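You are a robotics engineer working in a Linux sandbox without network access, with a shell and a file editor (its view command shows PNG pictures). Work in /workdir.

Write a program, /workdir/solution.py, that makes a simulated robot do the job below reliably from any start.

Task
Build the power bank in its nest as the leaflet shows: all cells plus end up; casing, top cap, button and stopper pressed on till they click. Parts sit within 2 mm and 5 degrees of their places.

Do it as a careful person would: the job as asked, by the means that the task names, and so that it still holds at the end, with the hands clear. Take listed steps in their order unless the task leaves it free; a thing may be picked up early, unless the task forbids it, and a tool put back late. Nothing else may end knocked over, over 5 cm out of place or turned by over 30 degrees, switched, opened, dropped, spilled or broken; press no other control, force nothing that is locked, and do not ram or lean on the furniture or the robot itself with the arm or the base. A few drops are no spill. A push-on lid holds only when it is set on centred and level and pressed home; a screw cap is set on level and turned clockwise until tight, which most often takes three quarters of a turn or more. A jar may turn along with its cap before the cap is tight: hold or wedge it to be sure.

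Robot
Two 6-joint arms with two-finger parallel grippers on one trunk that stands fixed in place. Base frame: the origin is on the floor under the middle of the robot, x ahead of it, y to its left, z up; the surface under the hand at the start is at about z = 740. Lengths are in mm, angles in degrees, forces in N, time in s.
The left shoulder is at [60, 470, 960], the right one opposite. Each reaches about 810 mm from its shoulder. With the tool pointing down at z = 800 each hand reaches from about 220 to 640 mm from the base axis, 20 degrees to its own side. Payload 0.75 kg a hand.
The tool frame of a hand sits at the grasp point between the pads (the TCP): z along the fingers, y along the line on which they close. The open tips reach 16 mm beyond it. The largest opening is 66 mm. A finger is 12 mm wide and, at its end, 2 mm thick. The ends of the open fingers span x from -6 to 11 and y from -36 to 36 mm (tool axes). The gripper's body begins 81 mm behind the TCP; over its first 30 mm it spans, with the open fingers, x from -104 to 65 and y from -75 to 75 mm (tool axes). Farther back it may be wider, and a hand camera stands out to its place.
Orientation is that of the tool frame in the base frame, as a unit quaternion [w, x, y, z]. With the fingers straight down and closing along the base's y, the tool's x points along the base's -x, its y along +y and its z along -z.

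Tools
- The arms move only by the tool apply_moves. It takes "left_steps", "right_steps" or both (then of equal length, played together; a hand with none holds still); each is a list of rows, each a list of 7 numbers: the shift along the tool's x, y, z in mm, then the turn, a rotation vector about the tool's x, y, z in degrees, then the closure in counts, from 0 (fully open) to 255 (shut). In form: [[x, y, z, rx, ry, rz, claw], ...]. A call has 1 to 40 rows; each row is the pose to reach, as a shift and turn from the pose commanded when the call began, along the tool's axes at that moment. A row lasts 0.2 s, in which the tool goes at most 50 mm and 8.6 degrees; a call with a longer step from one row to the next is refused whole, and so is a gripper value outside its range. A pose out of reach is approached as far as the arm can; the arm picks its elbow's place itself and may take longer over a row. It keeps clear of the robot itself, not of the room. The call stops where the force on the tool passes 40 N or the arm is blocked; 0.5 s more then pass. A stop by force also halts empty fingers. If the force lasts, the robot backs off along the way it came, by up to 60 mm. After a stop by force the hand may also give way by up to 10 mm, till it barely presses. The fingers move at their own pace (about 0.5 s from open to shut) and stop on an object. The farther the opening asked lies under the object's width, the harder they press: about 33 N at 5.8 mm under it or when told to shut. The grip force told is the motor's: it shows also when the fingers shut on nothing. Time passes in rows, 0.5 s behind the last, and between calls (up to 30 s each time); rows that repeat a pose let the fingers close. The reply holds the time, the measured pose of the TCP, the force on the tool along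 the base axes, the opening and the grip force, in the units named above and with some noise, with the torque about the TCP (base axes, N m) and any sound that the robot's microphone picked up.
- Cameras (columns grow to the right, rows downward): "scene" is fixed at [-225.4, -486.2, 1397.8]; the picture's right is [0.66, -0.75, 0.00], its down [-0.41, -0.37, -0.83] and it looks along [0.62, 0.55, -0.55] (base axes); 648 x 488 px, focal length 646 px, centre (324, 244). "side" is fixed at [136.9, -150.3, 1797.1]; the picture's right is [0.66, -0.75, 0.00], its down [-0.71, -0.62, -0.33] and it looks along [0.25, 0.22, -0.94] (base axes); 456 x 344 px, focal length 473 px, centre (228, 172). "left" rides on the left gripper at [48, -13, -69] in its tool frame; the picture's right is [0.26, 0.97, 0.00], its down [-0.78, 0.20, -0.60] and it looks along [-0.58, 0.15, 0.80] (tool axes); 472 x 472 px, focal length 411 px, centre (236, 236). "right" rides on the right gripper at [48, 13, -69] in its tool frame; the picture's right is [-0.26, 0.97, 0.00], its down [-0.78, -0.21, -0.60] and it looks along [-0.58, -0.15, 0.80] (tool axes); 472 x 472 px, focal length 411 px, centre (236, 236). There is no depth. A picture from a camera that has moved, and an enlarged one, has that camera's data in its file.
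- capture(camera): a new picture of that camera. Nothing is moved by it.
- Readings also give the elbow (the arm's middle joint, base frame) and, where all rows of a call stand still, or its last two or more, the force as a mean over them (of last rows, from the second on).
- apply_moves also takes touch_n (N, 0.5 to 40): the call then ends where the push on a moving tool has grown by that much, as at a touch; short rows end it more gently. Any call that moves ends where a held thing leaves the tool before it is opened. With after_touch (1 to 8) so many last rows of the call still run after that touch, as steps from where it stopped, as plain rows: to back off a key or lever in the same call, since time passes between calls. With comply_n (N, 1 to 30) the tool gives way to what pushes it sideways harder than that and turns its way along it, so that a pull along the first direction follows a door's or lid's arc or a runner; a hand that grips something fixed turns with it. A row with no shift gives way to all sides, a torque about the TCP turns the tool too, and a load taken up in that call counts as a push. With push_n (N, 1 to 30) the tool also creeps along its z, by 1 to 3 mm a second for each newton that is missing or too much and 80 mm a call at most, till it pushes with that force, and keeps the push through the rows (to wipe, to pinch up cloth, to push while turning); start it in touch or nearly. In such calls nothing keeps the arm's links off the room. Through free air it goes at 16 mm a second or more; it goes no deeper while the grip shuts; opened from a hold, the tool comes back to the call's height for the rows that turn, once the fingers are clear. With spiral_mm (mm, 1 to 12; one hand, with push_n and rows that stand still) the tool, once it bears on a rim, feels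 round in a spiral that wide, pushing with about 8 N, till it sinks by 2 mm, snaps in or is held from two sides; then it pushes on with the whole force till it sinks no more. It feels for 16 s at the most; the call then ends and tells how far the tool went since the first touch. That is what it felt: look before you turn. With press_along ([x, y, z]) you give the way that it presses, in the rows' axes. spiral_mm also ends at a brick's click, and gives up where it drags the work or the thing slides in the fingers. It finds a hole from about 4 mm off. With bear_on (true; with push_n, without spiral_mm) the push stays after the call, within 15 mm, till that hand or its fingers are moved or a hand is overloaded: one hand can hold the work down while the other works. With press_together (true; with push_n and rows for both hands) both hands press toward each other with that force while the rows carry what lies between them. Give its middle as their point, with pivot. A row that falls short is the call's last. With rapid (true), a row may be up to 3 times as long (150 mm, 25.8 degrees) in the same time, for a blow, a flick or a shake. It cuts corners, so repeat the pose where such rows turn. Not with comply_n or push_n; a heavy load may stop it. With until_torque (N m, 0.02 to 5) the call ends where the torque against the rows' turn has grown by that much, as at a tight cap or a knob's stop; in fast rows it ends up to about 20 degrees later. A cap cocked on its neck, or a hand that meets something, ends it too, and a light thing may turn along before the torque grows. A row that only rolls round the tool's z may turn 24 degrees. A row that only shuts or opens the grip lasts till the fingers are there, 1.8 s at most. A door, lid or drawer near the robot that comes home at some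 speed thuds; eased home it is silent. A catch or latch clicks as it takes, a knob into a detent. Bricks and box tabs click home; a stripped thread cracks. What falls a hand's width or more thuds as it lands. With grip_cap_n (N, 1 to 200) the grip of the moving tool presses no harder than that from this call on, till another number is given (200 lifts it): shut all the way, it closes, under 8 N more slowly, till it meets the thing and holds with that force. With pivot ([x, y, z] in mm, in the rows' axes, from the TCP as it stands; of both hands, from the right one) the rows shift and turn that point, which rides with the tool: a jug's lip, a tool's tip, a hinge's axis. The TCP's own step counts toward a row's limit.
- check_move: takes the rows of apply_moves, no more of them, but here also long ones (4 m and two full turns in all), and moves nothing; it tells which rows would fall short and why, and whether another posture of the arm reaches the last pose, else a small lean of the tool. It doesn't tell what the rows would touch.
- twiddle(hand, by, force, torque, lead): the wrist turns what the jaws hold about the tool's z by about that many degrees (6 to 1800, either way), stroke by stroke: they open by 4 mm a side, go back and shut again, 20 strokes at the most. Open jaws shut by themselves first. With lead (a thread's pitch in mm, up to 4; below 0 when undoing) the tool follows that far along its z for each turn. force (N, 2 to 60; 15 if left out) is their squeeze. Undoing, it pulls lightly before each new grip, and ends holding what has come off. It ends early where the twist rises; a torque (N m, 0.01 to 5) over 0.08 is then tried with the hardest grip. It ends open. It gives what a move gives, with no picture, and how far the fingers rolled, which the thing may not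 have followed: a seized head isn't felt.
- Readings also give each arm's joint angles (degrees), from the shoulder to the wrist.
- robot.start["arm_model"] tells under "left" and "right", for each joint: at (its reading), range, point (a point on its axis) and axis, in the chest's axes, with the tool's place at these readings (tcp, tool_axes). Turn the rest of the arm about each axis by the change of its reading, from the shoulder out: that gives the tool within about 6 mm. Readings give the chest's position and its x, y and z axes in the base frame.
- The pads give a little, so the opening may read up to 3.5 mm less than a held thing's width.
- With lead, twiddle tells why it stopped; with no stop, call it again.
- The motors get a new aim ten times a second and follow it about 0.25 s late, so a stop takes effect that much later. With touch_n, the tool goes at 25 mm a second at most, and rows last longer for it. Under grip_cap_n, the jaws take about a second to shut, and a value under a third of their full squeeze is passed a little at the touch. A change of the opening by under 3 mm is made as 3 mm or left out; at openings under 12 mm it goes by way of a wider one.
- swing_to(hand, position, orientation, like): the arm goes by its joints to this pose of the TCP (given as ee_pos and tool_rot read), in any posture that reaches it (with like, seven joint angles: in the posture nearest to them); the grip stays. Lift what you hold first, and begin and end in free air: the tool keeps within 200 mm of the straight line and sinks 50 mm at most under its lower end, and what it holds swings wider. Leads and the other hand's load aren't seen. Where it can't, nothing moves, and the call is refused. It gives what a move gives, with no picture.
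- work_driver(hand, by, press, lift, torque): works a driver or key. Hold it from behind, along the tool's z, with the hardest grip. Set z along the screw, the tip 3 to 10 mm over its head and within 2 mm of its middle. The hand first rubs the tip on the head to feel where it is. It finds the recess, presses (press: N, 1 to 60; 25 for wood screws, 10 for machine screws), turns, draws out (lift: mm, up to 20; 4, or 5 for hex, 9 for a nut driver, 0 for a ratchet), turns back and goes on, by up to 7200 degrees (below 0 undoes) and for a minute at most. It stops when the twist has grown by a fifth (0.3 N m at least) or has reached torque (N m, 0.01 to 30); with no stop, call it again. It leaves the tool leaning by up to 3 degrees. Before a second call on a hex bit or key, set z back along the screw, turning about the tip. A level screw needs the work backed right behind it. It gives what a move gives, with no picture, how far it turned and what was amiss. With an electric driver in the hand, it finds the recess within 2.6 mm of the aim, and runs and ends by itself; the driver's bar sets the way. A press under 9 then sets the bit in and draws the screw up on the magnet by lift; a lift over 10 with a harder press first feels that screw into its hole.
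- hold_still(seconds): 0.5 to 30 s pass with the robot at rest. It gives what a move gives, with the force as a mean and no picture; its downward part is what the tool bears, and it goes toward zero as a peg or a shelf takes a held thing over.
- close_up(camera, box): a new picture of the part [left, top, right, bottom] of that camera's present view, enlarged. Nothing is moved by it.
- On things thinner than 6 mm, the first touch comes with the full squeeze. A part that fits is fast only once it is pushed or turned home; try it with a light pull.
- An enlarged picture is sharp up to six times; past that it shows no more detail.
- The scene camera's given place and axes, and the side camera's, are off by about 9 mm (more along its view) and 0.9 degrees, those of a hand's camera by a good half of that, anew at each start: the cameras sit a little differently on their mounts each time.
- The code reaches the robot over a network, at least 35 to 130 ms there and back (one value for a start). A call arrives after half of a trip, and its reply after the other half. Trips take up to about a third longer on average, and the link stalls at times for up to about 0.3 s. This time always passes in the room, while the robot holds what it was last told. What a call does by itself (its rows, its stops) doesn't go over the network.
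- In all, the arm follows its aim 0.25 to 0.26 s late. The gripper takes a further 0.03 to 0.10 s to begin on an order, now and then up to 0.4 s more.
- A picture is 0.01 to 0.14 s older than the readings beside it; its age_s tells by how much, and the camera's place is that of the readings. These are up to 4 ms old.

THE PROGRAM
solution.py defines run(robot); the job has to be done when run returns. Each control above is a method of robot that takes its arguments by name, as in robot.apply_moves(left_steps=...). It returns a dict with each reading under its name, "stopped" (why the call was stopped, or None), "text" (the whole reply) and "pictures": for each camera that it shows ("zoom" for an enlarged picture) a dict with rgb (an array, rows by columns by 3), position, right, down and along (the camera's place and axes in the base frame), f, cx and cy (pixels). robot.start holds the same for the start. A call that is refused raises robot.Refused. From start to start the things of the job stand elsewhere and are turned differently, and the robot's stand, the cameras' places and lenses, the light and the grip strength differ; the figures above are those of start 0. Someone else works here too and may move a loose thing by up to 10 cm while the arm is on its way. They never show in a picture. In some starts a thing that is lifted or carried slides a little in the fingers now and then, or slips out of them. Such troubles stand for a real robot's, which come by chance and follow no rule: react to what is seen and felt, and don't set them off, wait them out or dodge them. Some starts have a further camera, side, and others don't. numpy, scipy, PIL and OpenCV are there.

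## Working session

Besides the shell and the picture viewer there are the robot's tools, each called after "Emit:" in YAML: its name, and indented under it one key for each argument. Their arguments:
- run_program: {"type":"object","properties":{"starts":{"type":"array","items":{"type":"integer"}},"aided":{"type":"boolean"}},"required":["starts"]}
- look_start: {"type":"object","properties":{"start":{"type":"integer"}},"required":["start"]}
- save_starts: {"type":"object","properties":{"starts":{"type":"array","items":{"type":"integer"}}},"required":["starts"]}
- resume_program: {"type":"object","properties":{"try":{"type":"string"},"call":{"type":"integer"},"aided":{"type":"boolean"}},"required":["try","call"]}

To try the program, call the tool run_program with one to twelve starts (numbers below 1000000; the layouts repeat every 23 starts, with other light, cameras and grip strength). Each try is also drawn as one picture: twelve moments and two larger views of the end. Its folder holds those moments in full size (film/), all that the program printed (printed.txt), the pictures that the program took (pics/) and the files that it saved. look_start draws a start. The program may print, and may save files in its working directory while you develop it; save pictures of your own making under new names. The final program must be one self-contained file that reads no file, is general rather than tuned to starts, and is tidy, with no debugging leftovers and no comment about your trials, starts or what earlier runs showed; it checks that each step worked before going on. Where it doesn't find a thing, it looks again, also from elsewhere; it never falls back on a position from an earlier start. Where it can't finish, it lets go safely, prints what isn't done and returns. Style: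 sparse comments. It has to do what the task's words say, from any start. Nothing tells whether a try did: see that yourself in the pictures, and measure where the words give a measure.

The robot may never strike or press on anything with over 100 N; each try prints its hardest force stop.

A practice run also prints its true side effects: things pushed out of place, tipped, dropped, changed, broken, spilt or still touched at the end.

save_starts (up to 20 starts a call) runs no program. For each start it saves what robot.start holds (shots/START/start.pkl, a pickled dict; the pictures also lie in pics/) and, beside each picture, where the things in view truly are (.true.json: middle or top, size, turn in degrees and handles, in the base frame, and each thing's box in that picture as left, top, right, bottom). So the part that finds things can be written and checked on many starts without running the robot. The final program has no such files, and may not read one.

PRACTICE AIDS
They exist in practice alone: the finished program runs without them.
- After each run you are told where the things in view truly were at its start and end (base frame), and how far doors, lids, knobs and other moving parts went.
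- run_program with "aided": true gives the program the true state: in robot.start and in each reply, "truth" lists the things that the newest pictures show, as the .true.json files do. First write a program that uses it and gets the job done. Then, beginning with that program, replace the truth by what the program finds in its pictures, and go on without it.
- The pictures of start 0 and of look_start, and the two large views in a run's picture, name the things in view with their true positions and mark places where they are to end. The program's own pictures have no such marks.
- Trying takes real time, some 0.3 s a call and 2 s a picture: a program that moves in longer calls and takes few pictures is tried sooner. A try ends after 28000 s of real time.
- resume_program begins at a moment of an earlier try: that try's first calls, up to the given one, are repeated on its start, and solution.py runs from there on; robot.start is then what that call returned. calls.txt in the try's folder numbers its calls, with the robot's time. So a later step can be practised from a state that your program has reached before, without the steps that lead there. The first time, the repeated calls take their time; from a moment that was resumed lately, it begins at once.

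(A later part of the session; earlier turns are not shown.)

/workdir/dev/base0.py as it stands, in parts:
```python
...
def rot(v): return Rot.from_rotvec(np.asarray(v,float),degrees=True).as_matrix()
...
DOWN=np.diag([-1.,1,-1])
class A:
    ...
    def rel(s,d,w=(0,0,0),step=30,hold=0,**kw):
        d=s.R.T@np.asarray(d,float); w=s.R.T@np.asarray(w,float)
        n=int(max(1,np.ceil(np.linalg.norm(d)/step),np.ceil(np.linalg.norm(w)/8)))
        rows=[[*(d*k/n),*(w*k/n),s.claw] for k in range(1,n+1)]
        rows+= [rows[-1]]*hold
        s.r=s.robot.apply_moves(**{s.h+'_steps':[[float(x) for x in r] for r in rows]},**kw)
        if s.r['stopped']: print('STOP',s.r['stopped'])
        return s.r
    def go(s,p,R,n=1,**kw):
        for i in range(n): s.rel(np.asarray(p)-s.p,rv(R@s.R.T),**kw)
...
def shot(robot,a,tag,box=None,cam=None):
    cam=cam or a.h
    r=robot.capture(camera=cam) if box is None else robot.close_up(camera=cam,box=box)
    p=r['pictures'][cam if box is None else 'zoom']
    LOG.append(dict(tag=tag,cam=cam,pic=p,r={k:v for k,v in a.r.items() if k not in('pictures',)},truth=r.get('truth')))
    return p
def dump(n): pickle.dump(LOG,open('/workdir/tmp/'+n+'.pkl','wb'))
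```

View /workdir/tmp/m1.png

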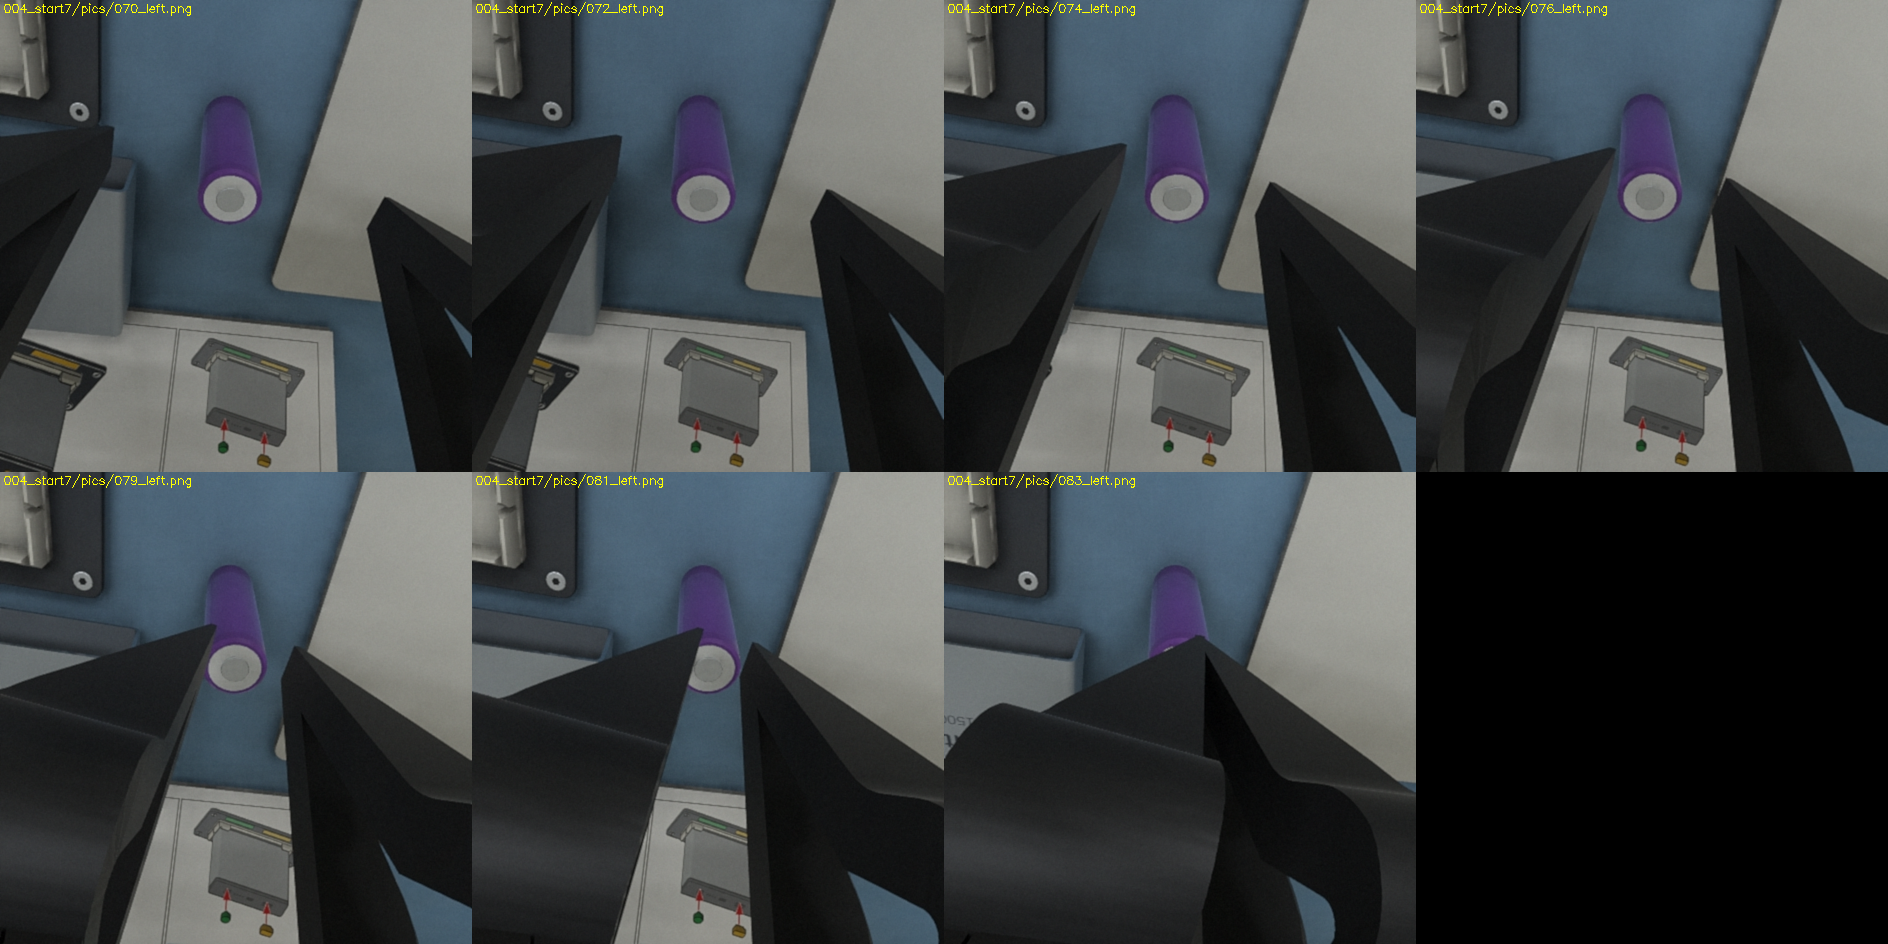

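```bash
cd /workdir; cat >> dev/base0.py <<'E'
def proj(p,X):
    d=np.asarray(X,float)-p['position']; z=d@p['along']
    return np.stack([p['cx']+p['f']*(d@p['right'])/z,p['cy']+p['f']*(d@p['down'])/z],-1)
def aim(a,target,dist,yaw,pitch,roll=0,v=150):
    R=rot([0,0,yaw])@rot([0,pitch,0])@rot([roll,0,0])@DOWN
    sg=-1 if a.h=='left' else 1
    c=np.array([48,13*sg,-69.]); al=-c/np.linalg.norm(c); dn=np.array([-.78,-.2*sg,-.6])
    ray=al+dn*(v-236)/411; ray/=np.linalg.norm(ray)
    p=np.array(target)-R@(c+ray*dist)
    a.go(p,R,2)
    if np.linalg.norm(a.p-p)>15: print('short',a.p-p)
def zoom(robot,a,tag,X,size,p=None):
    p=p or shot(robot,a,tag)
    u=proj(p,X); h=size/2*p['f']/((np.array(X)-p['position'])@p['along'])
    b=[u[0]-h,u[1]-h,u[0]+h,u[1]+h]
    shot(robot,a,tag+'_z',[int(np.clip(x,0,472)) for x in b]); return p
E
cat dev/base0.py > solution.py; cat >> solution.py <<'E'
def run(robot):
    L=A(robot,'left'); R=A(robot,'right')
    T={t['name']:t for t in robot.start['truth']}
    R.go([350,-350,1000],DOWN)
    for n in ['bottom cap','green contact plate','orange cell holder','black cell holder','nest']:
        X=np.array(T[n]['centre'] if n in T else [447,150,750])
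        for k,(yaw,pitch) in enumerate([(0,22),(0,-25),(-80,-10)]):
            if n=='nest' and k==0: pitch=5
            aim(L,X,215,yaw,pitch); zoom(robot,L,n+str(k),X,150 if n!='nest' else 190)
    L.go([350,350,1000],DOWN)
    for n in ['control board','red contact plate','top cap']:
        X=np.array(T[n]['centre'])
        for k,(yaw,pitch) in enumerate([(0,15),(0,-25),(70,-10)]):
            aim(R,X,215,yaw,pitch); zoom(robot,R,n+str(k),X,150)
    dump('e2')
E
```

```text
(no output)
```

Emit:
run_program:
  starts: [7]
  aided: true

```text
start 7: the program ran to its end; ended at 84 s after 98 calls; force stops 0; side effects: none; picture: runs/005_start7/film.png
truly, at the start (base frame, mm): bottom cap middle [307.0, 217.0, 745.0], turned 97.0 degrees; green contact plate middle [339.0, 365.0, 754.0], turned -90.0 degrees; black cell holder middle [323.0, 76.0, 746.0], turned 23.0 degrees; round cell middle [460.0, 252.0, 772.0], turned 151.0 degrees; round cell middle [570.0, -63.0, 770.0], turned 175.0 degrees; round cell middle [522.0, -95.0, 778.0], turned -90.0 degrees; round cell middle [311.0, -136.0, 778.0], turned 111.0 degrees; round cell middle [605.0, -125.0, 772.0], turned 23.0 degrees; orange cell holder middle [377.0, 244.0, 751.0], turned -78.0 degrees; red contact plate middle [458.0, -95.0, 754.0], turned -90.0 degrees; control board middle [402.0, -95.0, 758.0], turned -90.0 degrees; outer casing middle [526.0, 163.0, 754.0], turned -90.0 degrees; top cap middle [517.0, -277.0, 745.0], turned 34.0 degrees; power button middle [336.0, 19.0, 746.0], turned 112.0 degrees; dust stopper middle [514.0, 35.0, 746.0], turned -82.0 degrees; cell mat middle [400.0, -95.0, 750.0], turned -90.0 degrees
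truly, at the end (base frame, mm): bottom cap middle [307.0, 217.0, 745.0], turned 97.0 degrees; green contact plate middle [339.0, 365.0, 754.0], turned -90.0 degrees; black cell holder middle [323.0, 76.0, 746.0], turned 23.0 degrees; round cell middle [460.0, 252.0, 772.0], turned 151.0 degrees; round cell middle [570.0, -63.0, 770.0], turned 175.0 degrees; round cell middle [522.0, -95.0, 778.0], turned -90.0 degrees; round cell middle [311.0, -136.0, 778.0], turned 111.0 degrees; round cell middle [605.0, -125.0, 772.0], turned 23.0 degrees; orange cell holder middle [377.0, 244.0, 751.0], turned -78.0 degrees; red contact plate middle [458.0, -95.0, 754.0], turned -90.0 degrees; control board middle [402.0, -95.0, 758.0], turned -90.0 degrees; outer casing middle [526.0, 163.0, 754.0], turned -90.0 degrees; top cap middle [517.0, -277.0, 745.0], turned 34.0 degrees; power button middle [336.0, 19.0, 746.0], turned 112.0 degrees; dust stopper middle [514.0, 35.0, 746.0], turned -82.0 degrees; back cover middle [452.0, -410.0, 750.0], turned -90.0 degrees
```

```bash
cd /workdir; cat > dev/show.py <<'E'
import sys,pickle,cv2,numpy as np,re
L=pickle.load(open('tmp/'+sys.argv[1]+'.pkl','rb'))
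sel=[(i,e) for i,e in enumerate(L) if re.search(sys.argv[2],e['tag'])]
cols=int(sys.argv[3]); sc=float(sys.argv[4]) if len(sys.argv)>4 else 1; g=float(sys.argv[5]) if len(sys.argv)>5 else 1
ims=[]
for i,e in sel:
    im=np.ascontiguousarray(e['pic']['rgb'][...,::-1]); im=(255*(im/255.)**g).astype(np.uint8)
    im=cv2.resize(im,None,fx=sc,fy=sc,interpolation=cv2.INTER_CUBIC if sc>1 else cv2.INTER_AREA)
    cv2.putText(im,'%d %s'%(i,e['tag']),(3,12),0,.45,(0,255,255),1); ims.append(im)
h=max(i.shape[0] for i in ims);w=max(i.shape[1] for i in ims)
M=np.zeros(((len(ims)+cols-1)//cols*h,cols*w,3),np.uint8)
for n,i in enumerate(ims): M[n//cols*h:n//cols*h+i.shape[0],n%cols*w:n%cols*w+i.shape[1]]=i
cv2.imwrite('tmp/m1.png',M)
E
ls tmp
```

```text
e1.pkl
e2.pkl
m1.png
m2.png
```

```bash
cd /workdir; python3 dev/show.py e2 '(bottom|orange|black|nest).*_z' 4 1 0.6
```

```text
(no output)
```

View /workdir/tmp/m1.png

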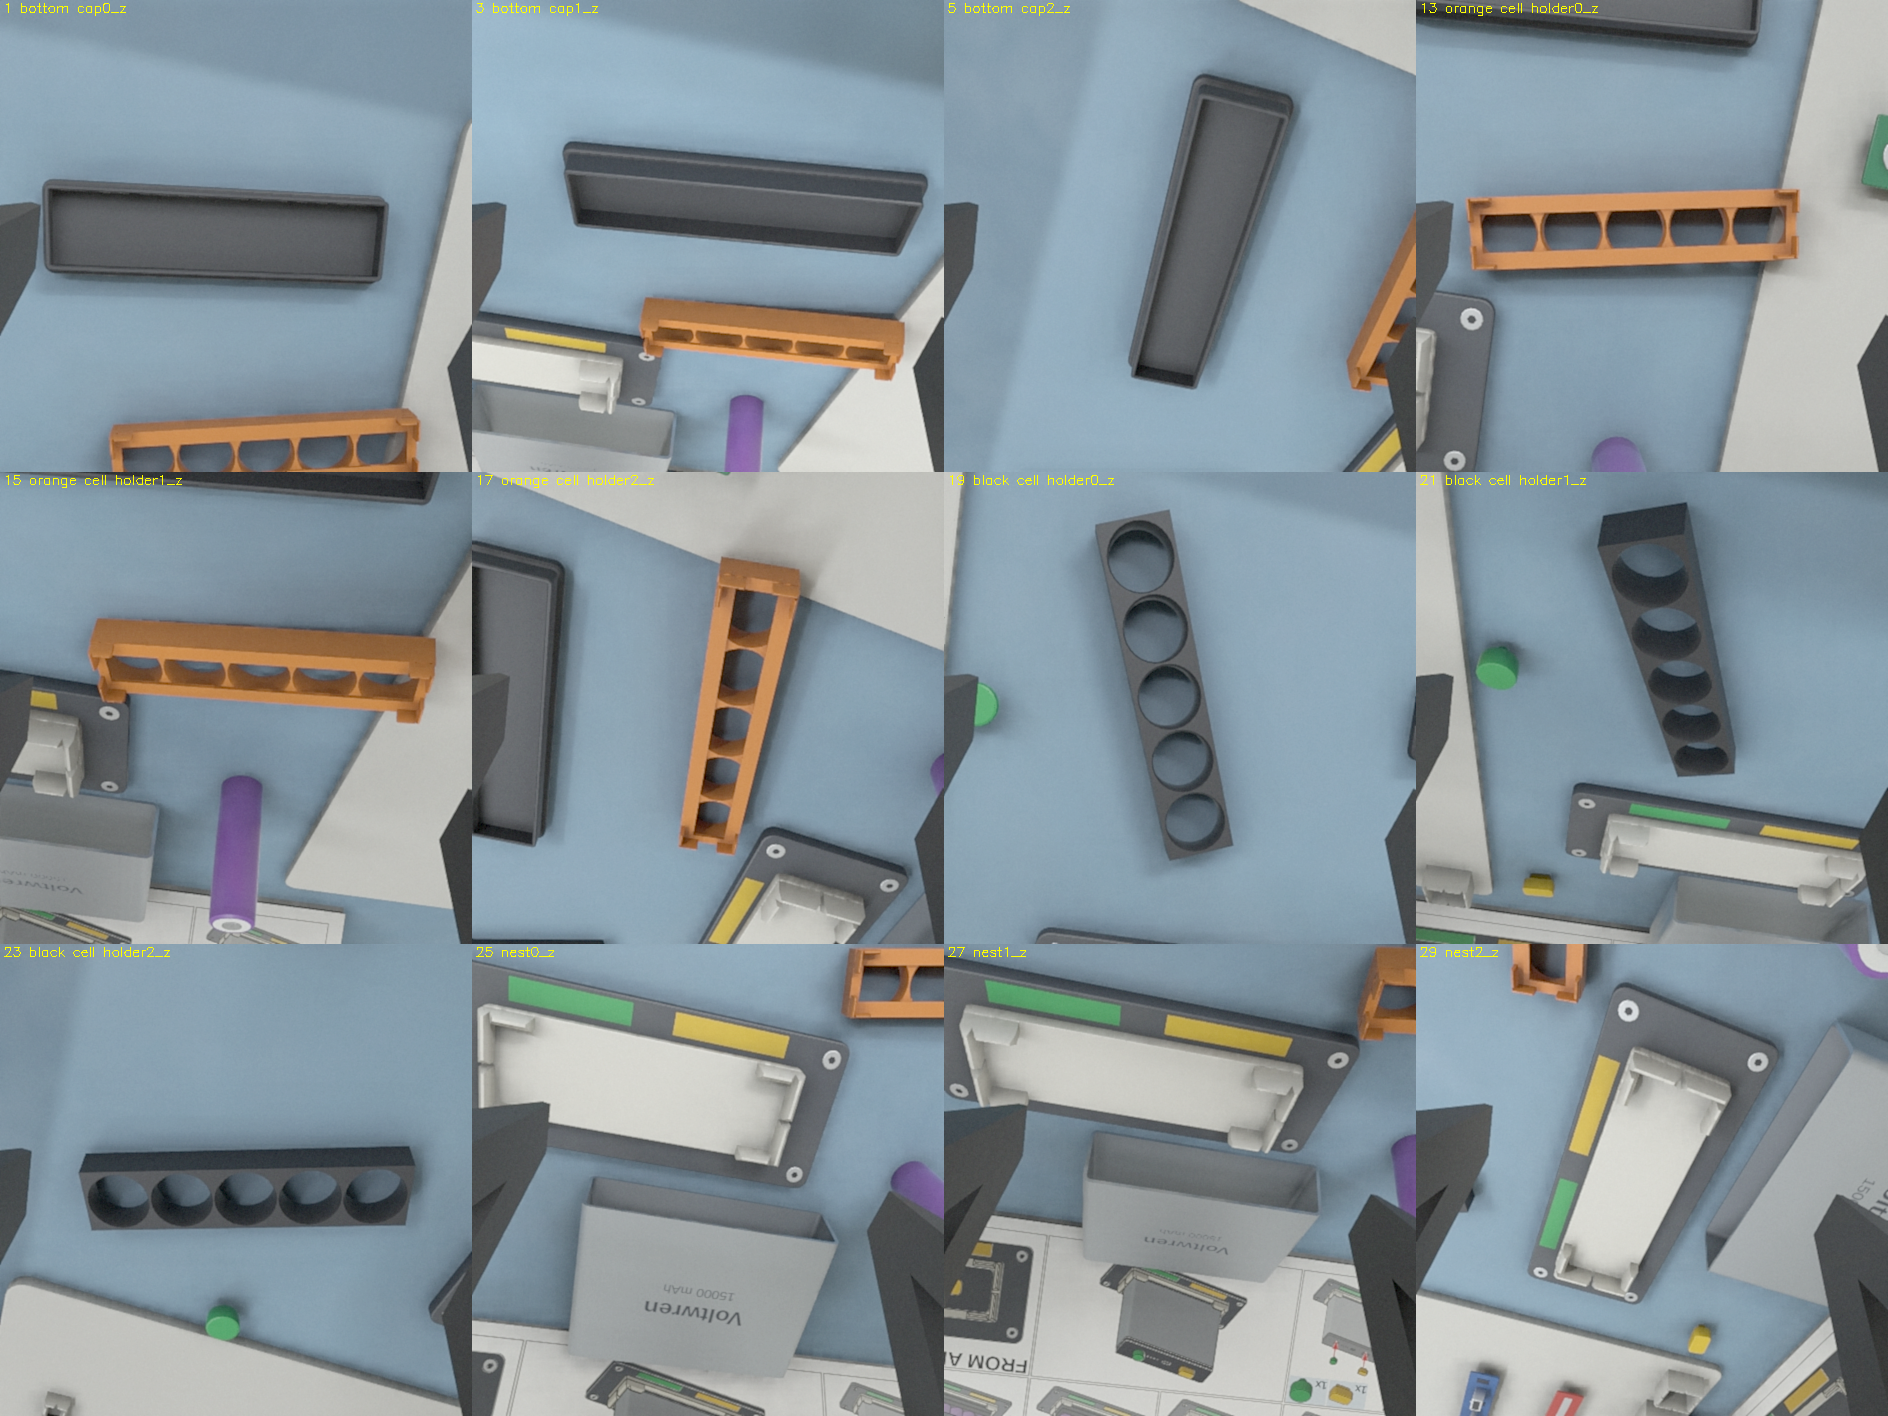

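```bash
cd /workdir; python3 dev/show.py e2 '(green|control|red|top).*_z' 4 1 0.6
```

```text
(no output)
```

View /workdir/tmp/m1.png

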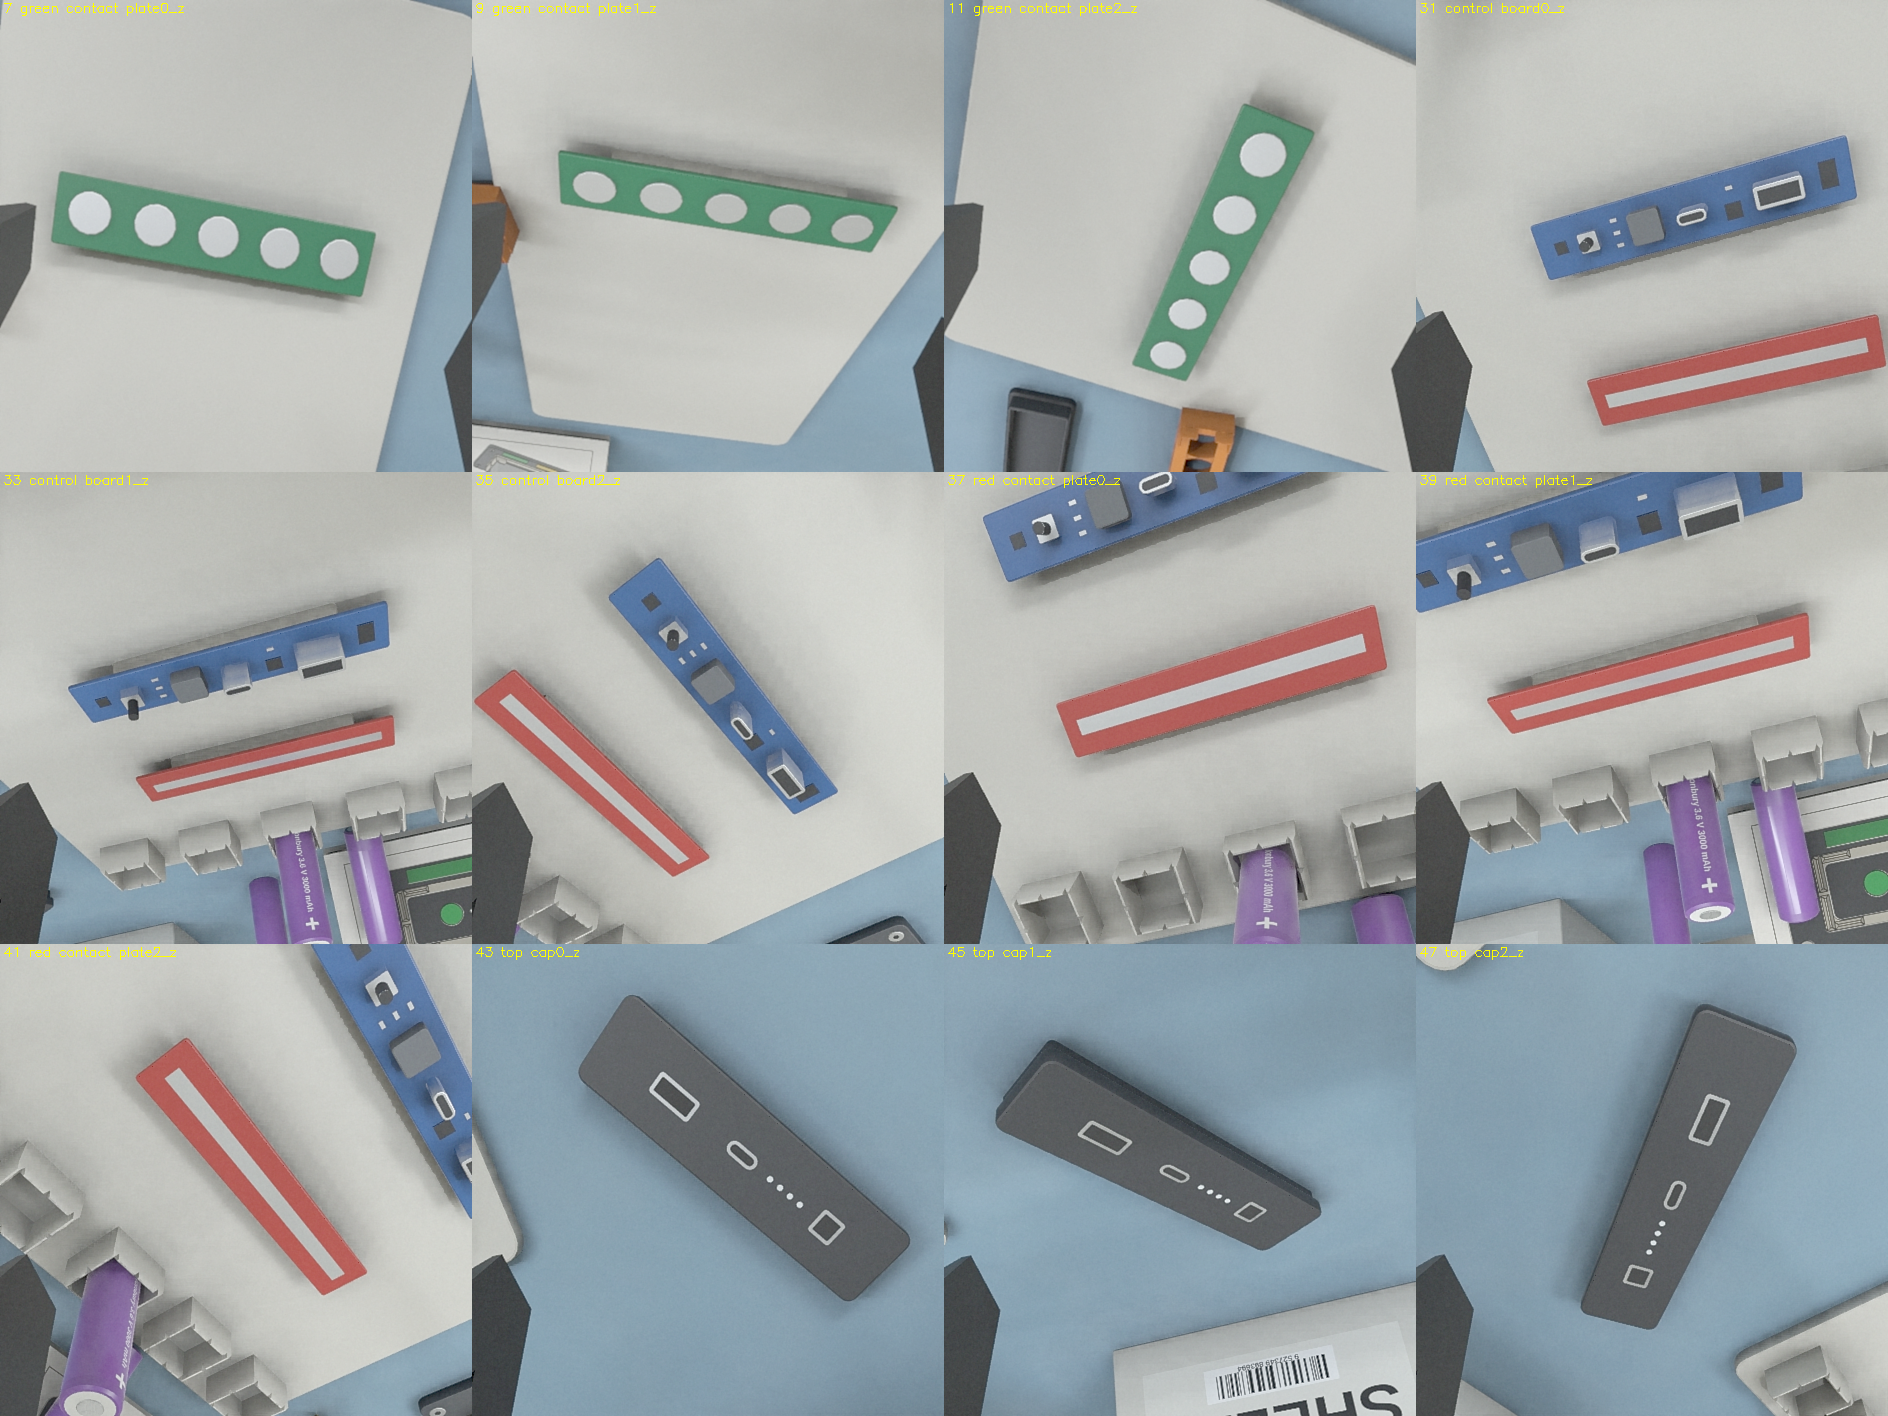

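```bash
cd /workdir; cat >> dev/base0.py <<'E'
def detail(robot,a,tag,X,size,col=None):
    import cv2
    p=shot(robot,a,tag); u=proj(p,X)
    if col is not None:
        hsv=cv2.cvtColor(p['rgb'],cv2.COLOR_RGB2HSV)
        m=((hsv[...,0]>=col[0])&(hsv[...,0]<=col[1])&(hsv[...,1]>110)&(hsv[...,2]>30)).astype(np.uint8)
        n,lab,st,c=cv2.connectedComponentsWithStats(m)
        ok=[i for i in range(1,n) if st[i,4]>60]
        if ok: u=c[min(ok,key=lambda i:np.linalg.norm(c[i]-u))]
    h=size/2*p['f']/((np.array(X)-p['position'])@p['along'])
    shot(robot,a,tag+'_z',[int(np.clip(x,0,472)) for x in [u[0]-h,u[1]-h,u[0]+h,u[1]+h]]); return p
E
cat dev/base0.py > solution.py; cat >> solution.py <<'E'
def run(robot):
    import os
    print('wall',time.time(),os.getcwd(),os.getpid())
    L=A(robot,'left'); R=A(robot,'right')
    T={t['name']:t for t in robot.start['truth']}
    s15=T['dust stopper']['tilt']==180
    R.go([350,-350,1000],DOWN)
    if s15:
        for k,(yaw,pitch) in enumerate([(0,25),(0,-15),(-80,-15)]):
            X=T['dust stopper']['centre']; aim(L,X,190,yaw,pitch); detail(robot,L,'stp%d'%k,X,36,(18,32))
        X=[407,97,749]
        for k,(yaw,pitch) in enumerate([(0,-25),(-140,-20)]):
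            aim(L,X,200,yaw,pitch); detail(robot,L,'cell%d'%k,X,80,(125,150))
        X=np.array(T['outer casing']['centre'])
        for k,(yaw,pitch) in enumerate([(20,-25),(-20,5)]):
            aim(L,X,230,yaw,pitch); detail(robot,L,'cas%d'%k,X,170)
        t=T['orange cell holder']; X=np.array(t['centre'])+rot([0,0,t['yaw']])@[45,0,0]
        for k,(yaw,pitch) in enumerate([(0,22),(-80,-10)]):
            aim(L,X,180,yaw,pitch); detail(robot,L,'org%d'%k,X,55)
    else:
        for k,(yaw,pitch) in enumerate([(0,15),(0,-20),(-80,-15)]):
            X=T['power button']['centre']; aim(L,X,190,yaw,pitch); detail(robot,L,'btn%d'%k,X,36,(50,85))
        t=T['top cap']
        for k,x in enumerate((-28,28)):
            X=np.array(t['centre'])+rot([0,0,t['yaw']])@[x,0,5]
            aim(L,X,180,-30,10); detail(robot,L,'top%d'%k,X,55)
        t=T['bottom cap']; X=np.array(t['centre'])+rot([0,0,t['yaw']])@[45,0,0]
        for k,(yaw,pitch) in enumerate([(0,30),(0,-25)]):
            aim(L,X,180,yaw,pitch); detail(robot,L,'bot%d'%k,X,55)
    dump('e3_%d'%s15)
    print('wall',time.time())
E
```

```text
(no output)
```

Emit:
run_program:
  starts: [15,17]
  aided: true

```text
start 15: the program ran to its end; ended at 40 s after 37 calls; force stops 0; side effects: none; picture: runs/006_start15/film.png
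truly, at the start (base frame, mm): bottom cap middle [579.0, 152.0, 745.0], turned 80.0 degrees; green contact plate middle [388.0, 411.0, 754.0], turned -92.0 degrees; black cell holder middle [555.0, 374.0, 752.0], turned 34.0 degrees; round cell middle [407.0, 97.0, 749.0], turned -6.0 degrees; round cell middle [471.0, 33.0, 778.0], turned 139.0 degrees; round cell middle [543.0, -105.0, 778.0], turned -57.0 degrees; round cell middle [370.0, -124.0, 778.0], turned -99.0 degrees; round cell middle [572.0, -207.0, 772.0], turned -71.0 degrees; orange cell holder middle [340.0, 194.0, 748.0], turned 178.0 degrees; red contact plate middle [508.0, -45.0, 754.0], turned -90.0 degrees; control board middle [452.0, -45.0, 758.0], turned -90.0 degrees; outer casing middle [579.0, 484.0, 760.0], turned -72.0 degrees; top cap middle [394.0, -45.0, 751.0], turned -90.0 degrees; power button middle [332.0, -225.0, 746.0], turned -36.0 degrees; dust stopper middle [366.0, 113.0, 746.0], turned -51.0 degrees; cell mat middle [450.0, -45.0, 750.0], turned -90.0 degrees
truly, at the end (base frame, mm): bottom cap middle [579.0, 152.0, 745.0], turned 80.0 degrees; green contact plate middle [388.0, 411.0, 754.0], turned -92.0 degrees; black cell holder middle [555.0, 374.0, 752.0], turned 34.0 degrees; round cell middle [407.0, 97.0, 749.0], turned -6.0 degrees; round cell middle [471.0, 33.0, 778.0], turned 139.0 degrees; round cell middle [543.0, -105.0, 778.0], turned -57.0 degrees; round cell middle [370.0, -124.0, 778.0], turned -99.0 degrees; round cell middle [572.0, -207.0, 772.0], turned -71.0 degrees; orange cell holder middle [340.0, 194.0, 748.0], turned 178.0 degrees; red contact plate middle [508.0, -45.0, 754.0], turned -90.0 degrees; control board middle [452.0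, -45.0, 758.0], turned -90.0 degrees; outer casing middle [579.0, 484.0, 760.0], turned -72.0 degrees; top cap middle [394.0, -45.0, 751.0], turned -90.0 degrees; power button middle [332.0, -225.0, 746.0], turned -36.0 degrees; dust stopper middle [366.0, 113.0, 746.0], turned -51.0 degrees; flat battery pack middle [365.0, -360.0, 756.0], turned -90.0 degrees
wall 1798127713.5998602 /workdir/runs/006_start15 1327
wall 1798127757.7307973

start 17: the program ran to its end; ended at 24 s after 29 calls; force stops 0; side effects: none; picture: runs/006_start17/film.png
truly, at the start (base frame, mm): bottom cap middle [301.0, 391.0, 751.0], turned -89.0 degrees; green contact plate middle [358.0, 392.0, 754.0], turned -89.0 degrees; black cell holder middle [572.0, 426.0, 751.0], turned -30.0 degrees; round cell middle [533.0, 252.0, 772.0], turned -138.0 degrees; round cell middle [569.0, -38.0, 778.0], turned -88.0 degrees; round cell middle [672.0, -127.0, 772.0], turned -14.0 degrees; round cell middle [633.0, -208.0, 772.0], turned 171.0 degrees; round cell middle [534.0, -228.0, 772.0], turned 46.0 degrees; orange cell holder middle [432.0, 377.0, 754.0], turned 64.0 degrees; red contact plate middle [506.0, -80.0, 754.0], turned -88.0 degrees; control board middle [450.0, -81.0, 758.0], turned -88.0 degrees; outer casing middle [405.0, 211.0, 758.0], turned 149.0 degrees; top cap middle [386.0, 25.0, 750.0], turned 88.0 degrees; power button middle [435.0, 43.0, 746.0], turned -43.0 degrees; dust stopper middle [300.0, -186.0, 748.0], turned -8.0 degrees; narrow parts mat middle [419.0, 394.0, 746.0], turned -89.0 degrees
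truly, at the end (base frame, mm): bottom cap middle [301.0, 391.0, 751.0], turned -89.0 degrees; green contact plate middle [358.0, 392.0, 754.0], turned -89.0 degrees; black cell holder middle [572.0, 426.0, 751.0], turned -30.0 degrees; round cell middle [533.0, 252.0, 772.0], turned -138.0 degrees; round cell middle [569.0, -38.0, 778.0], turned -88.0 degrees; round cell middle [672.0, -127.0, 772.0], turned -14.0 degrees; round cell middle [633.0, -208.0, 772.0], turned 171.0 degrees; round cell middle [534.0, -228.0, 772.0], turned 46.0 degrees; orange cell holder middle [432.0, 377.0, 754.0], turned 64.0 degrees; red contact plate middle [506.0, -80.0, 754.0], turned -88.0 degrees; control board middle [450.0, -81.0, 758.0], turned -88.0 degrees; outer casing middle [405.0, 211.0, 758.0], turned 149.0 degrees; top cap middle [386.0, 25.0, 750.0], turned 88.0 degrees; power button middle [435.0, 43.0, 746.0], turned -43.0 degrees; narrow parts mat middle [419.0, 394.0, 746.0], turned -89.0 degrees; flat battery pack middle [365.0, -410.0, 756.0], turned -90.0 degrees
wall 1798127714.1045582 /workdir/runs/006_start17 1335
short [-1.33 12.77 12.11]
wall 1798127743.3981512
```

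```bash
cd /workdir; grep wall runs/00[67]*/printed.txt; python3 -c "
import pickle
pickle.dump(pickle.load(open('tmp/e3_0.pkl','rb'))+pickle.load(open('tmp/e3_1.pkl','rb')),open('tmp/e3.pkl','wb'))"; python3 dev/show.py e3 '_z' 4 1 0.6
```

```text
runs/006_start15/printed.txt:wall 1798127713.5998602 /workdir/runs/006_start15 1327
runs/006_start15/printed.txt:wall 1798127757.7307973
runs/006_start17/printed.txt:wall 1798127714.1045582 /workdir/runs/006_start17 1335
runs/006_start17/printed.txt:wall 1798127743.3981512
```

View /workdir/tmp/m1.png

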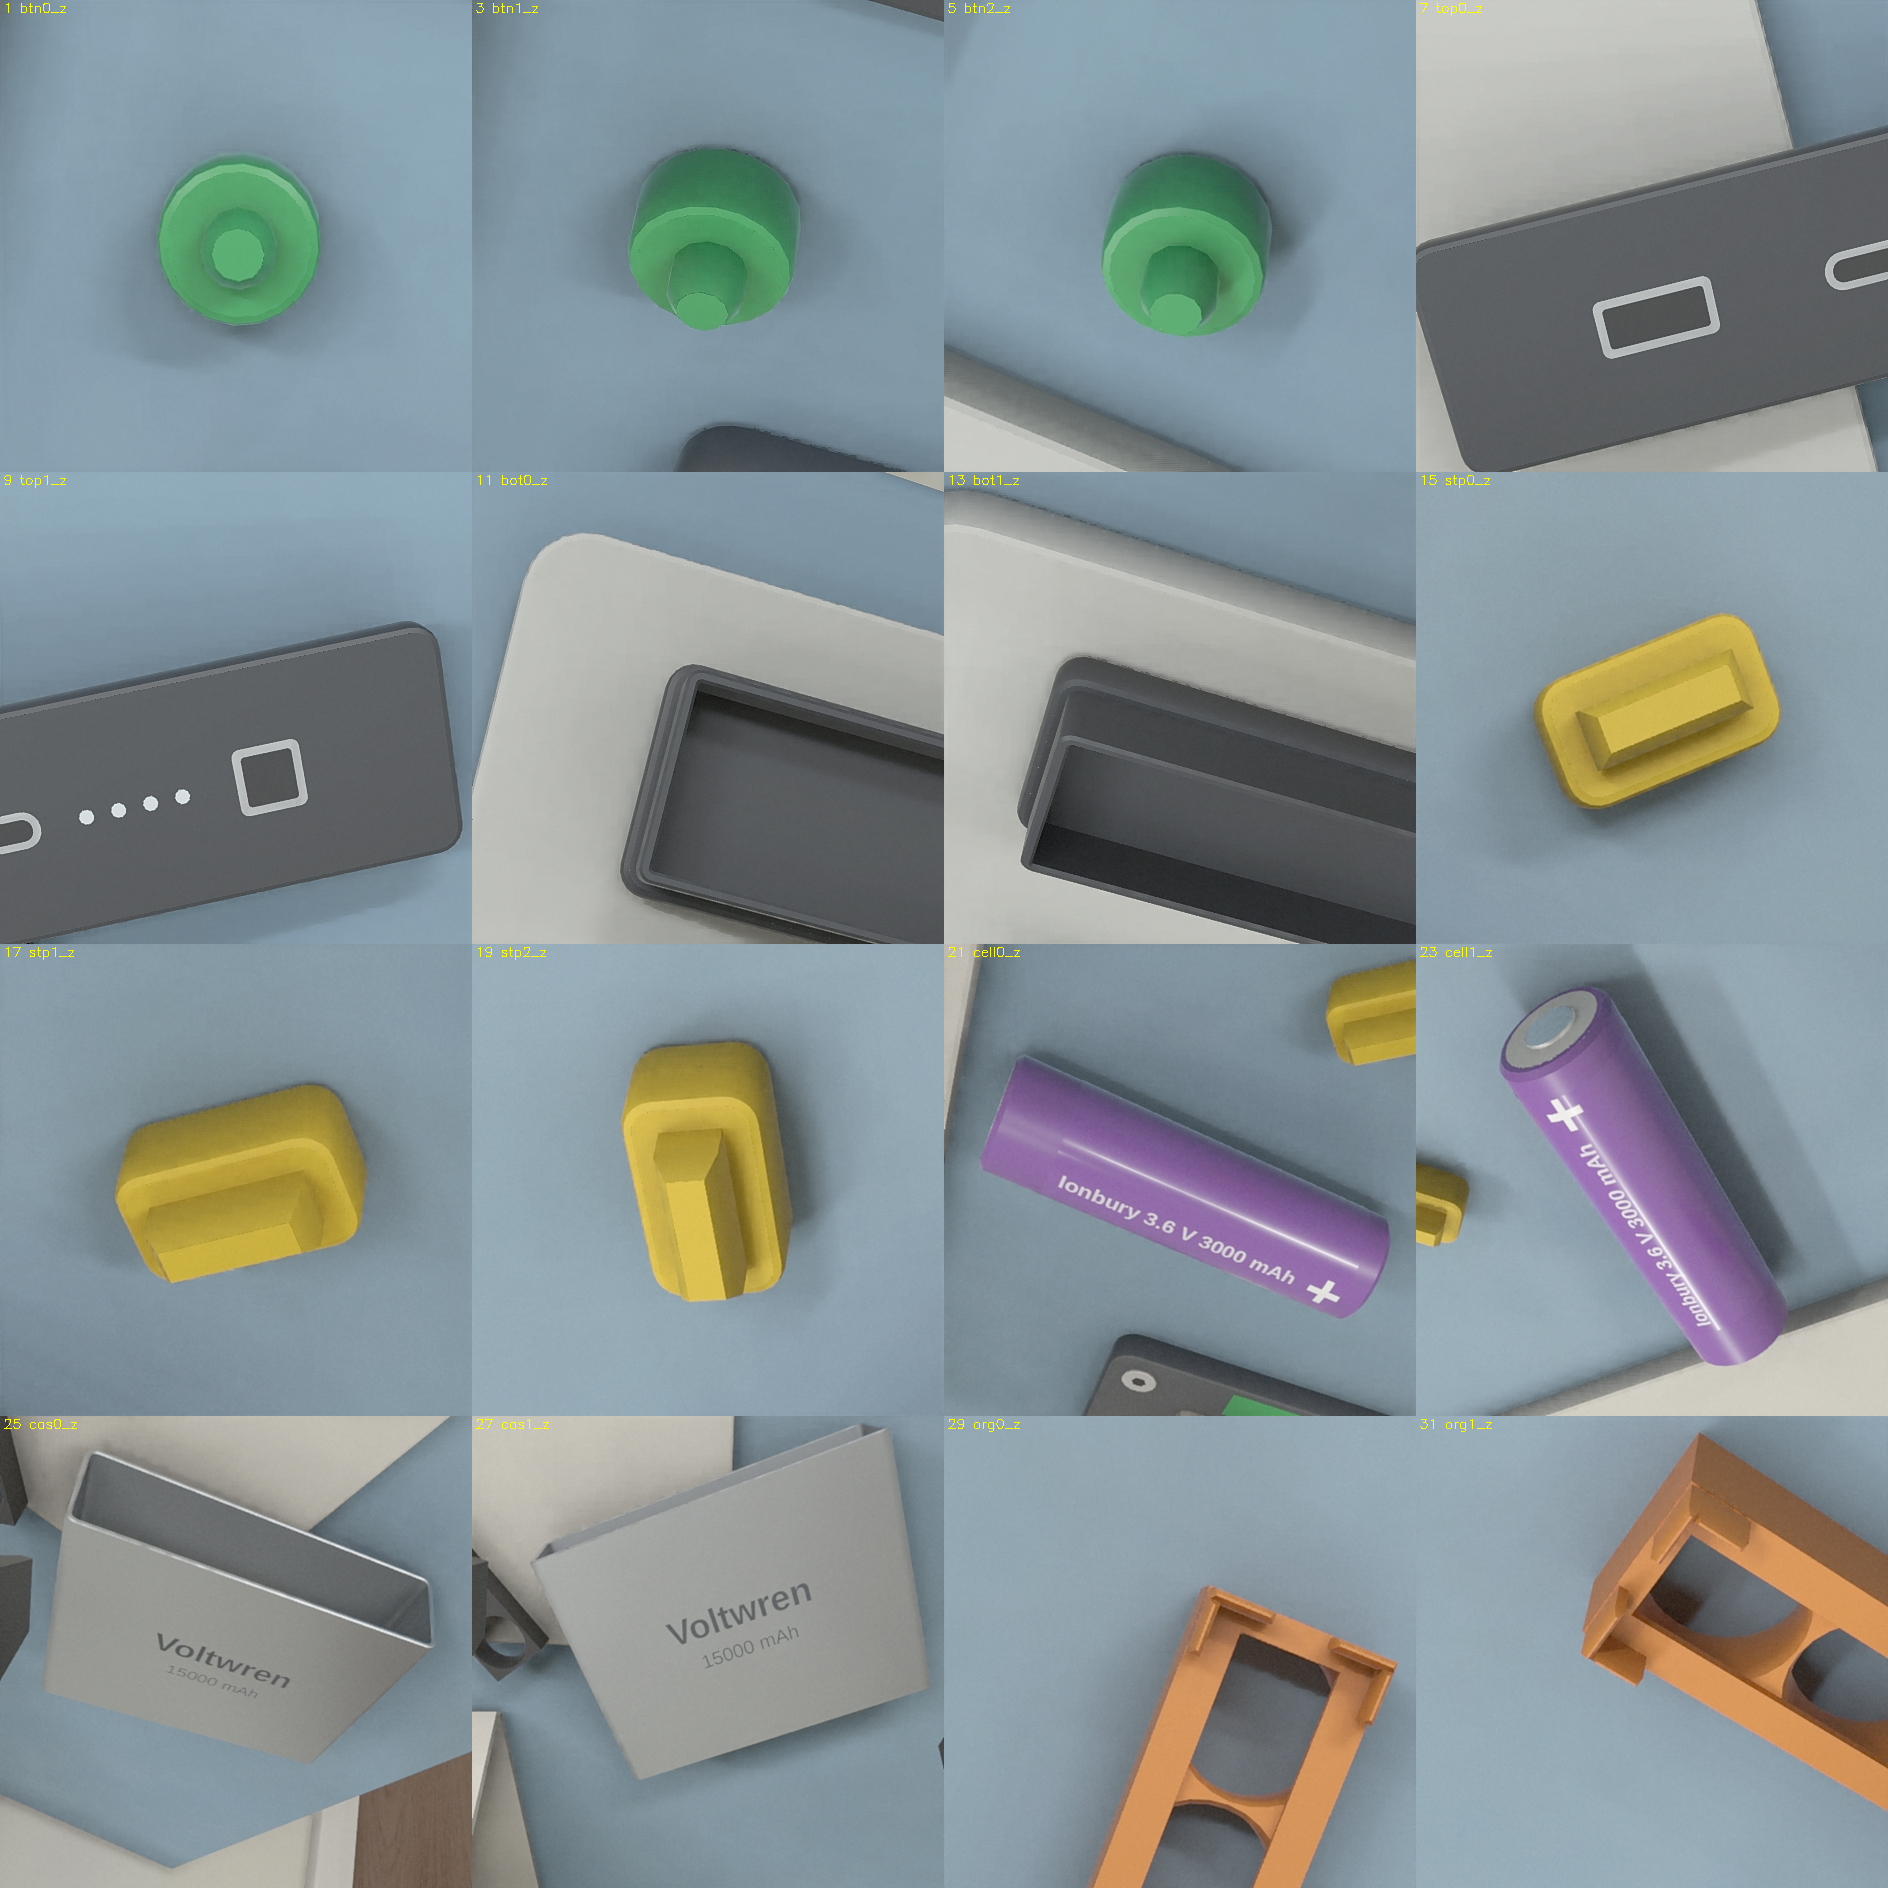

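```bash
cd /workdir; cat dev/base0.py > solution.py; cat >> solution.py <<'E'
def run(robot):
    L=A(robot,'left'); R=A(robot,'right')
    L.go([330,130,960],DOWN,2)
    X=np.array([330,130,1040])
    aim(R,X,430,90,-60,0,170)
    print(R.p,R.r['right_joint angles'])
    for c,yaws in ((0,(0,-90)),(255,(-90,-45,0))):
        for yaw in yaws:
            L.claw=c; L.go([330,130,960],rot([0,0,yaw])@DOWN,2)
            R.r=L.r
            p=zoom(robot,R,'g%d_%d'%(c,yaw),X,270)
            zoom(robot,R,'t%d_%d'%(c,yaw),X-[0,0,70],90,p)
    # approach test, fingers pointing at each other
    RL=rot([0,0,-90])@rot([0,-80,0])@DOWN; RR=rot([0,0,90])@rot([0,-80,0])@rot([0,0,0])@DOWN@rot([0,0,90])
    L.claw=R.claw=170
    L.go([350,60,950],RL,2); R.r=L.r; R.go([350,-60,950],RR,2)
    print(L.r['left_joint angles'],R.r['right_joint angles'])
    for k in range(11):
        rows=[[0,0,8.,0,0,0,170]]
        print(robot.check_move(right_steps=rows)['text'])
        R.rel([0,8,0]); print(R.p,R.f,R.r['left_ee_pos'])
    shot(robot,R,'hand'); shot(robot,R,'handL',cam='left')
    dump('e4')
E
```

```text
(no output)
```

Emit:
run_program:
  starts: [7]

```text
start 7: the program ran to its end; ended at 38 s after 57 calls; force stops 0; side effects: none; picture: runs/007_start7/film.png
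truly, at the start (base frame, mm): bottom cap middle [307.0, 217.0, 745.0], turned 97.0 degrees; green contact plate middle [339.0, 365.0, 754.0], turned -90.0 degrees; black cell holder middle [323.0, 76.0, 746.0], turned 23.0 degrees; round cell middle [460.0, 252.0, 772.0], turned 151.0 degrees; round cell middle [570.0, -63.0, 770.0], turned 175.0 degrees; round cell middle [522.0, -95.0, 778.0], turned -90.0 degrees; round cell middle [311.0, -136.0, 778.0], turned 111.0 degrees; round cell middle [605.0, -125.0, 772.0], turned 23.0 degrees; orange cell holder middle [377.0, 244.0, 751.0], turned -78.0 degrees; red contact plate middle [458.0, -95.0, 754.0], turned -90.0 degrees; control board middle [402.0, -95.0, 758.0], turned -90.0 degrees; outer casing middle [526.0, 163.0, 754.0], turned -90.0 degrees; top cap middle [517.0, -277.0, 745.0], turned 34.0 degrees; power button middle [336.0, 19.0, 746.0], turned 112.0 degrees; dust stopper middle [514.0, 35.0, 746.0], turned -82.0 degrees; cell mat middle [400.0, -95.0, 750.0], turned -90.0 degrees
truly, at the end (base frame, mm): bottom cap middle [307.0, 217.0, 745.0], turned 97.0 degrees; green contact plate middle [339.0, 365.0, 754.0], turned -90.0 degrees; black cell holder middle [323.0, 76.0, 746.0], turned 23.0 degrees; round cell middle [460.0, 252.0, 772.0], turned 151.0 degrees; round cell middle [570.0, -63.0, 770.0], turned 175.0 degrees; round cell middle [522.0, -95.0, 778.0], turned -90.0 degrees; round cell middle [311.0, -136.0, 778.0], turned 111.0 degrees; round cell middle [605.0, -125.0, 772.0], turned 23.0 degrees; orange cell holder middle [377.0, 244.0, 751.0], turned -78.0 degrees; red contact plate middle [458.0, -95.0, 754.0], turned -90.0 degrees; control board middle [402.0, -95.0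, 758.0], turned -90.0 degrees; outer casing middle [526.0, 163.0, 754.0], turned -90.0 degrees; top cap middle [517.0, -277.0, 745.0], turned 34.0 degrees; power button middle [336.0, 19.0, 746.0], turned 112.0 degrees; dust stopper middle [514.0, 35.0, 746.0], turned -82.0 degrees; cell mat middle [400.0, -95.0, 750.0], turned -90.0 degrees
[ 291.1 -211.9 1080.9] [20.1, -19.2, 0.0, 125.3, 64.3, 64.8, -95.3]
[36.2, 22.1, 0.0, 117.9, 112.7, 60.0, -143.3] [36.2, 22.1, 0.0, 117.9, 112.8, 59.5, -52.6]
every row is in reach
[350.7 -52.4 949.9] [-4.2 -2.9  1.4] [350.8, 59.4, 952.3]
every row is in reach
[350.9 -45.  950.4] [-4.2 -2.7  1.9] [350.9, 59.3, 952.3]
every row is in reach
[350.8 -36.7 950.7] [-3.5 -3.3  1.8] [351.0, 59.3, 952.4]
every row is in reach
[350.8 -29.  950.3] [-4.  -3.6  1.3] [351.1, 59.3, 952.4]
every row is in reach
[351.2 -20.2 949.8] [-4.3 -4.1  0.8] [351.3, 59.1, 952.4]
every row is in reach
[350.9 -11.8 949.8] [-3.9 -4.3  1.1] [351.4, 59.1, 952.4]
every row is in reach
[350.7  -4.8 949.4] [-4.  -3.8  2.1] [351.4, 59.1, 952.4]
every row is in reach
[350.1   2.8 949.6] [-3.3 -3.8  1.3] [351.5, 59.0, 952.4]
every row is in reach
[351.3  11.1 949.4] [-3.5 -4.4  1.1] [351.6, 59.0, 952.4]
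every row is in reach
[356.4  14.9 949. ] [ -4.4 -13.2   2.7] [356.3, 63.0, 952.3]
every row is in reach
[361.7  18.8 948.5] [ -4.8 -21.5   2.1] [361.7, 67.3, 951.3]
```

```bash
cd /workdir; python3 dev/show.py e4 '_z|hand' 4 1 0.5
```

```text
(no output)
```

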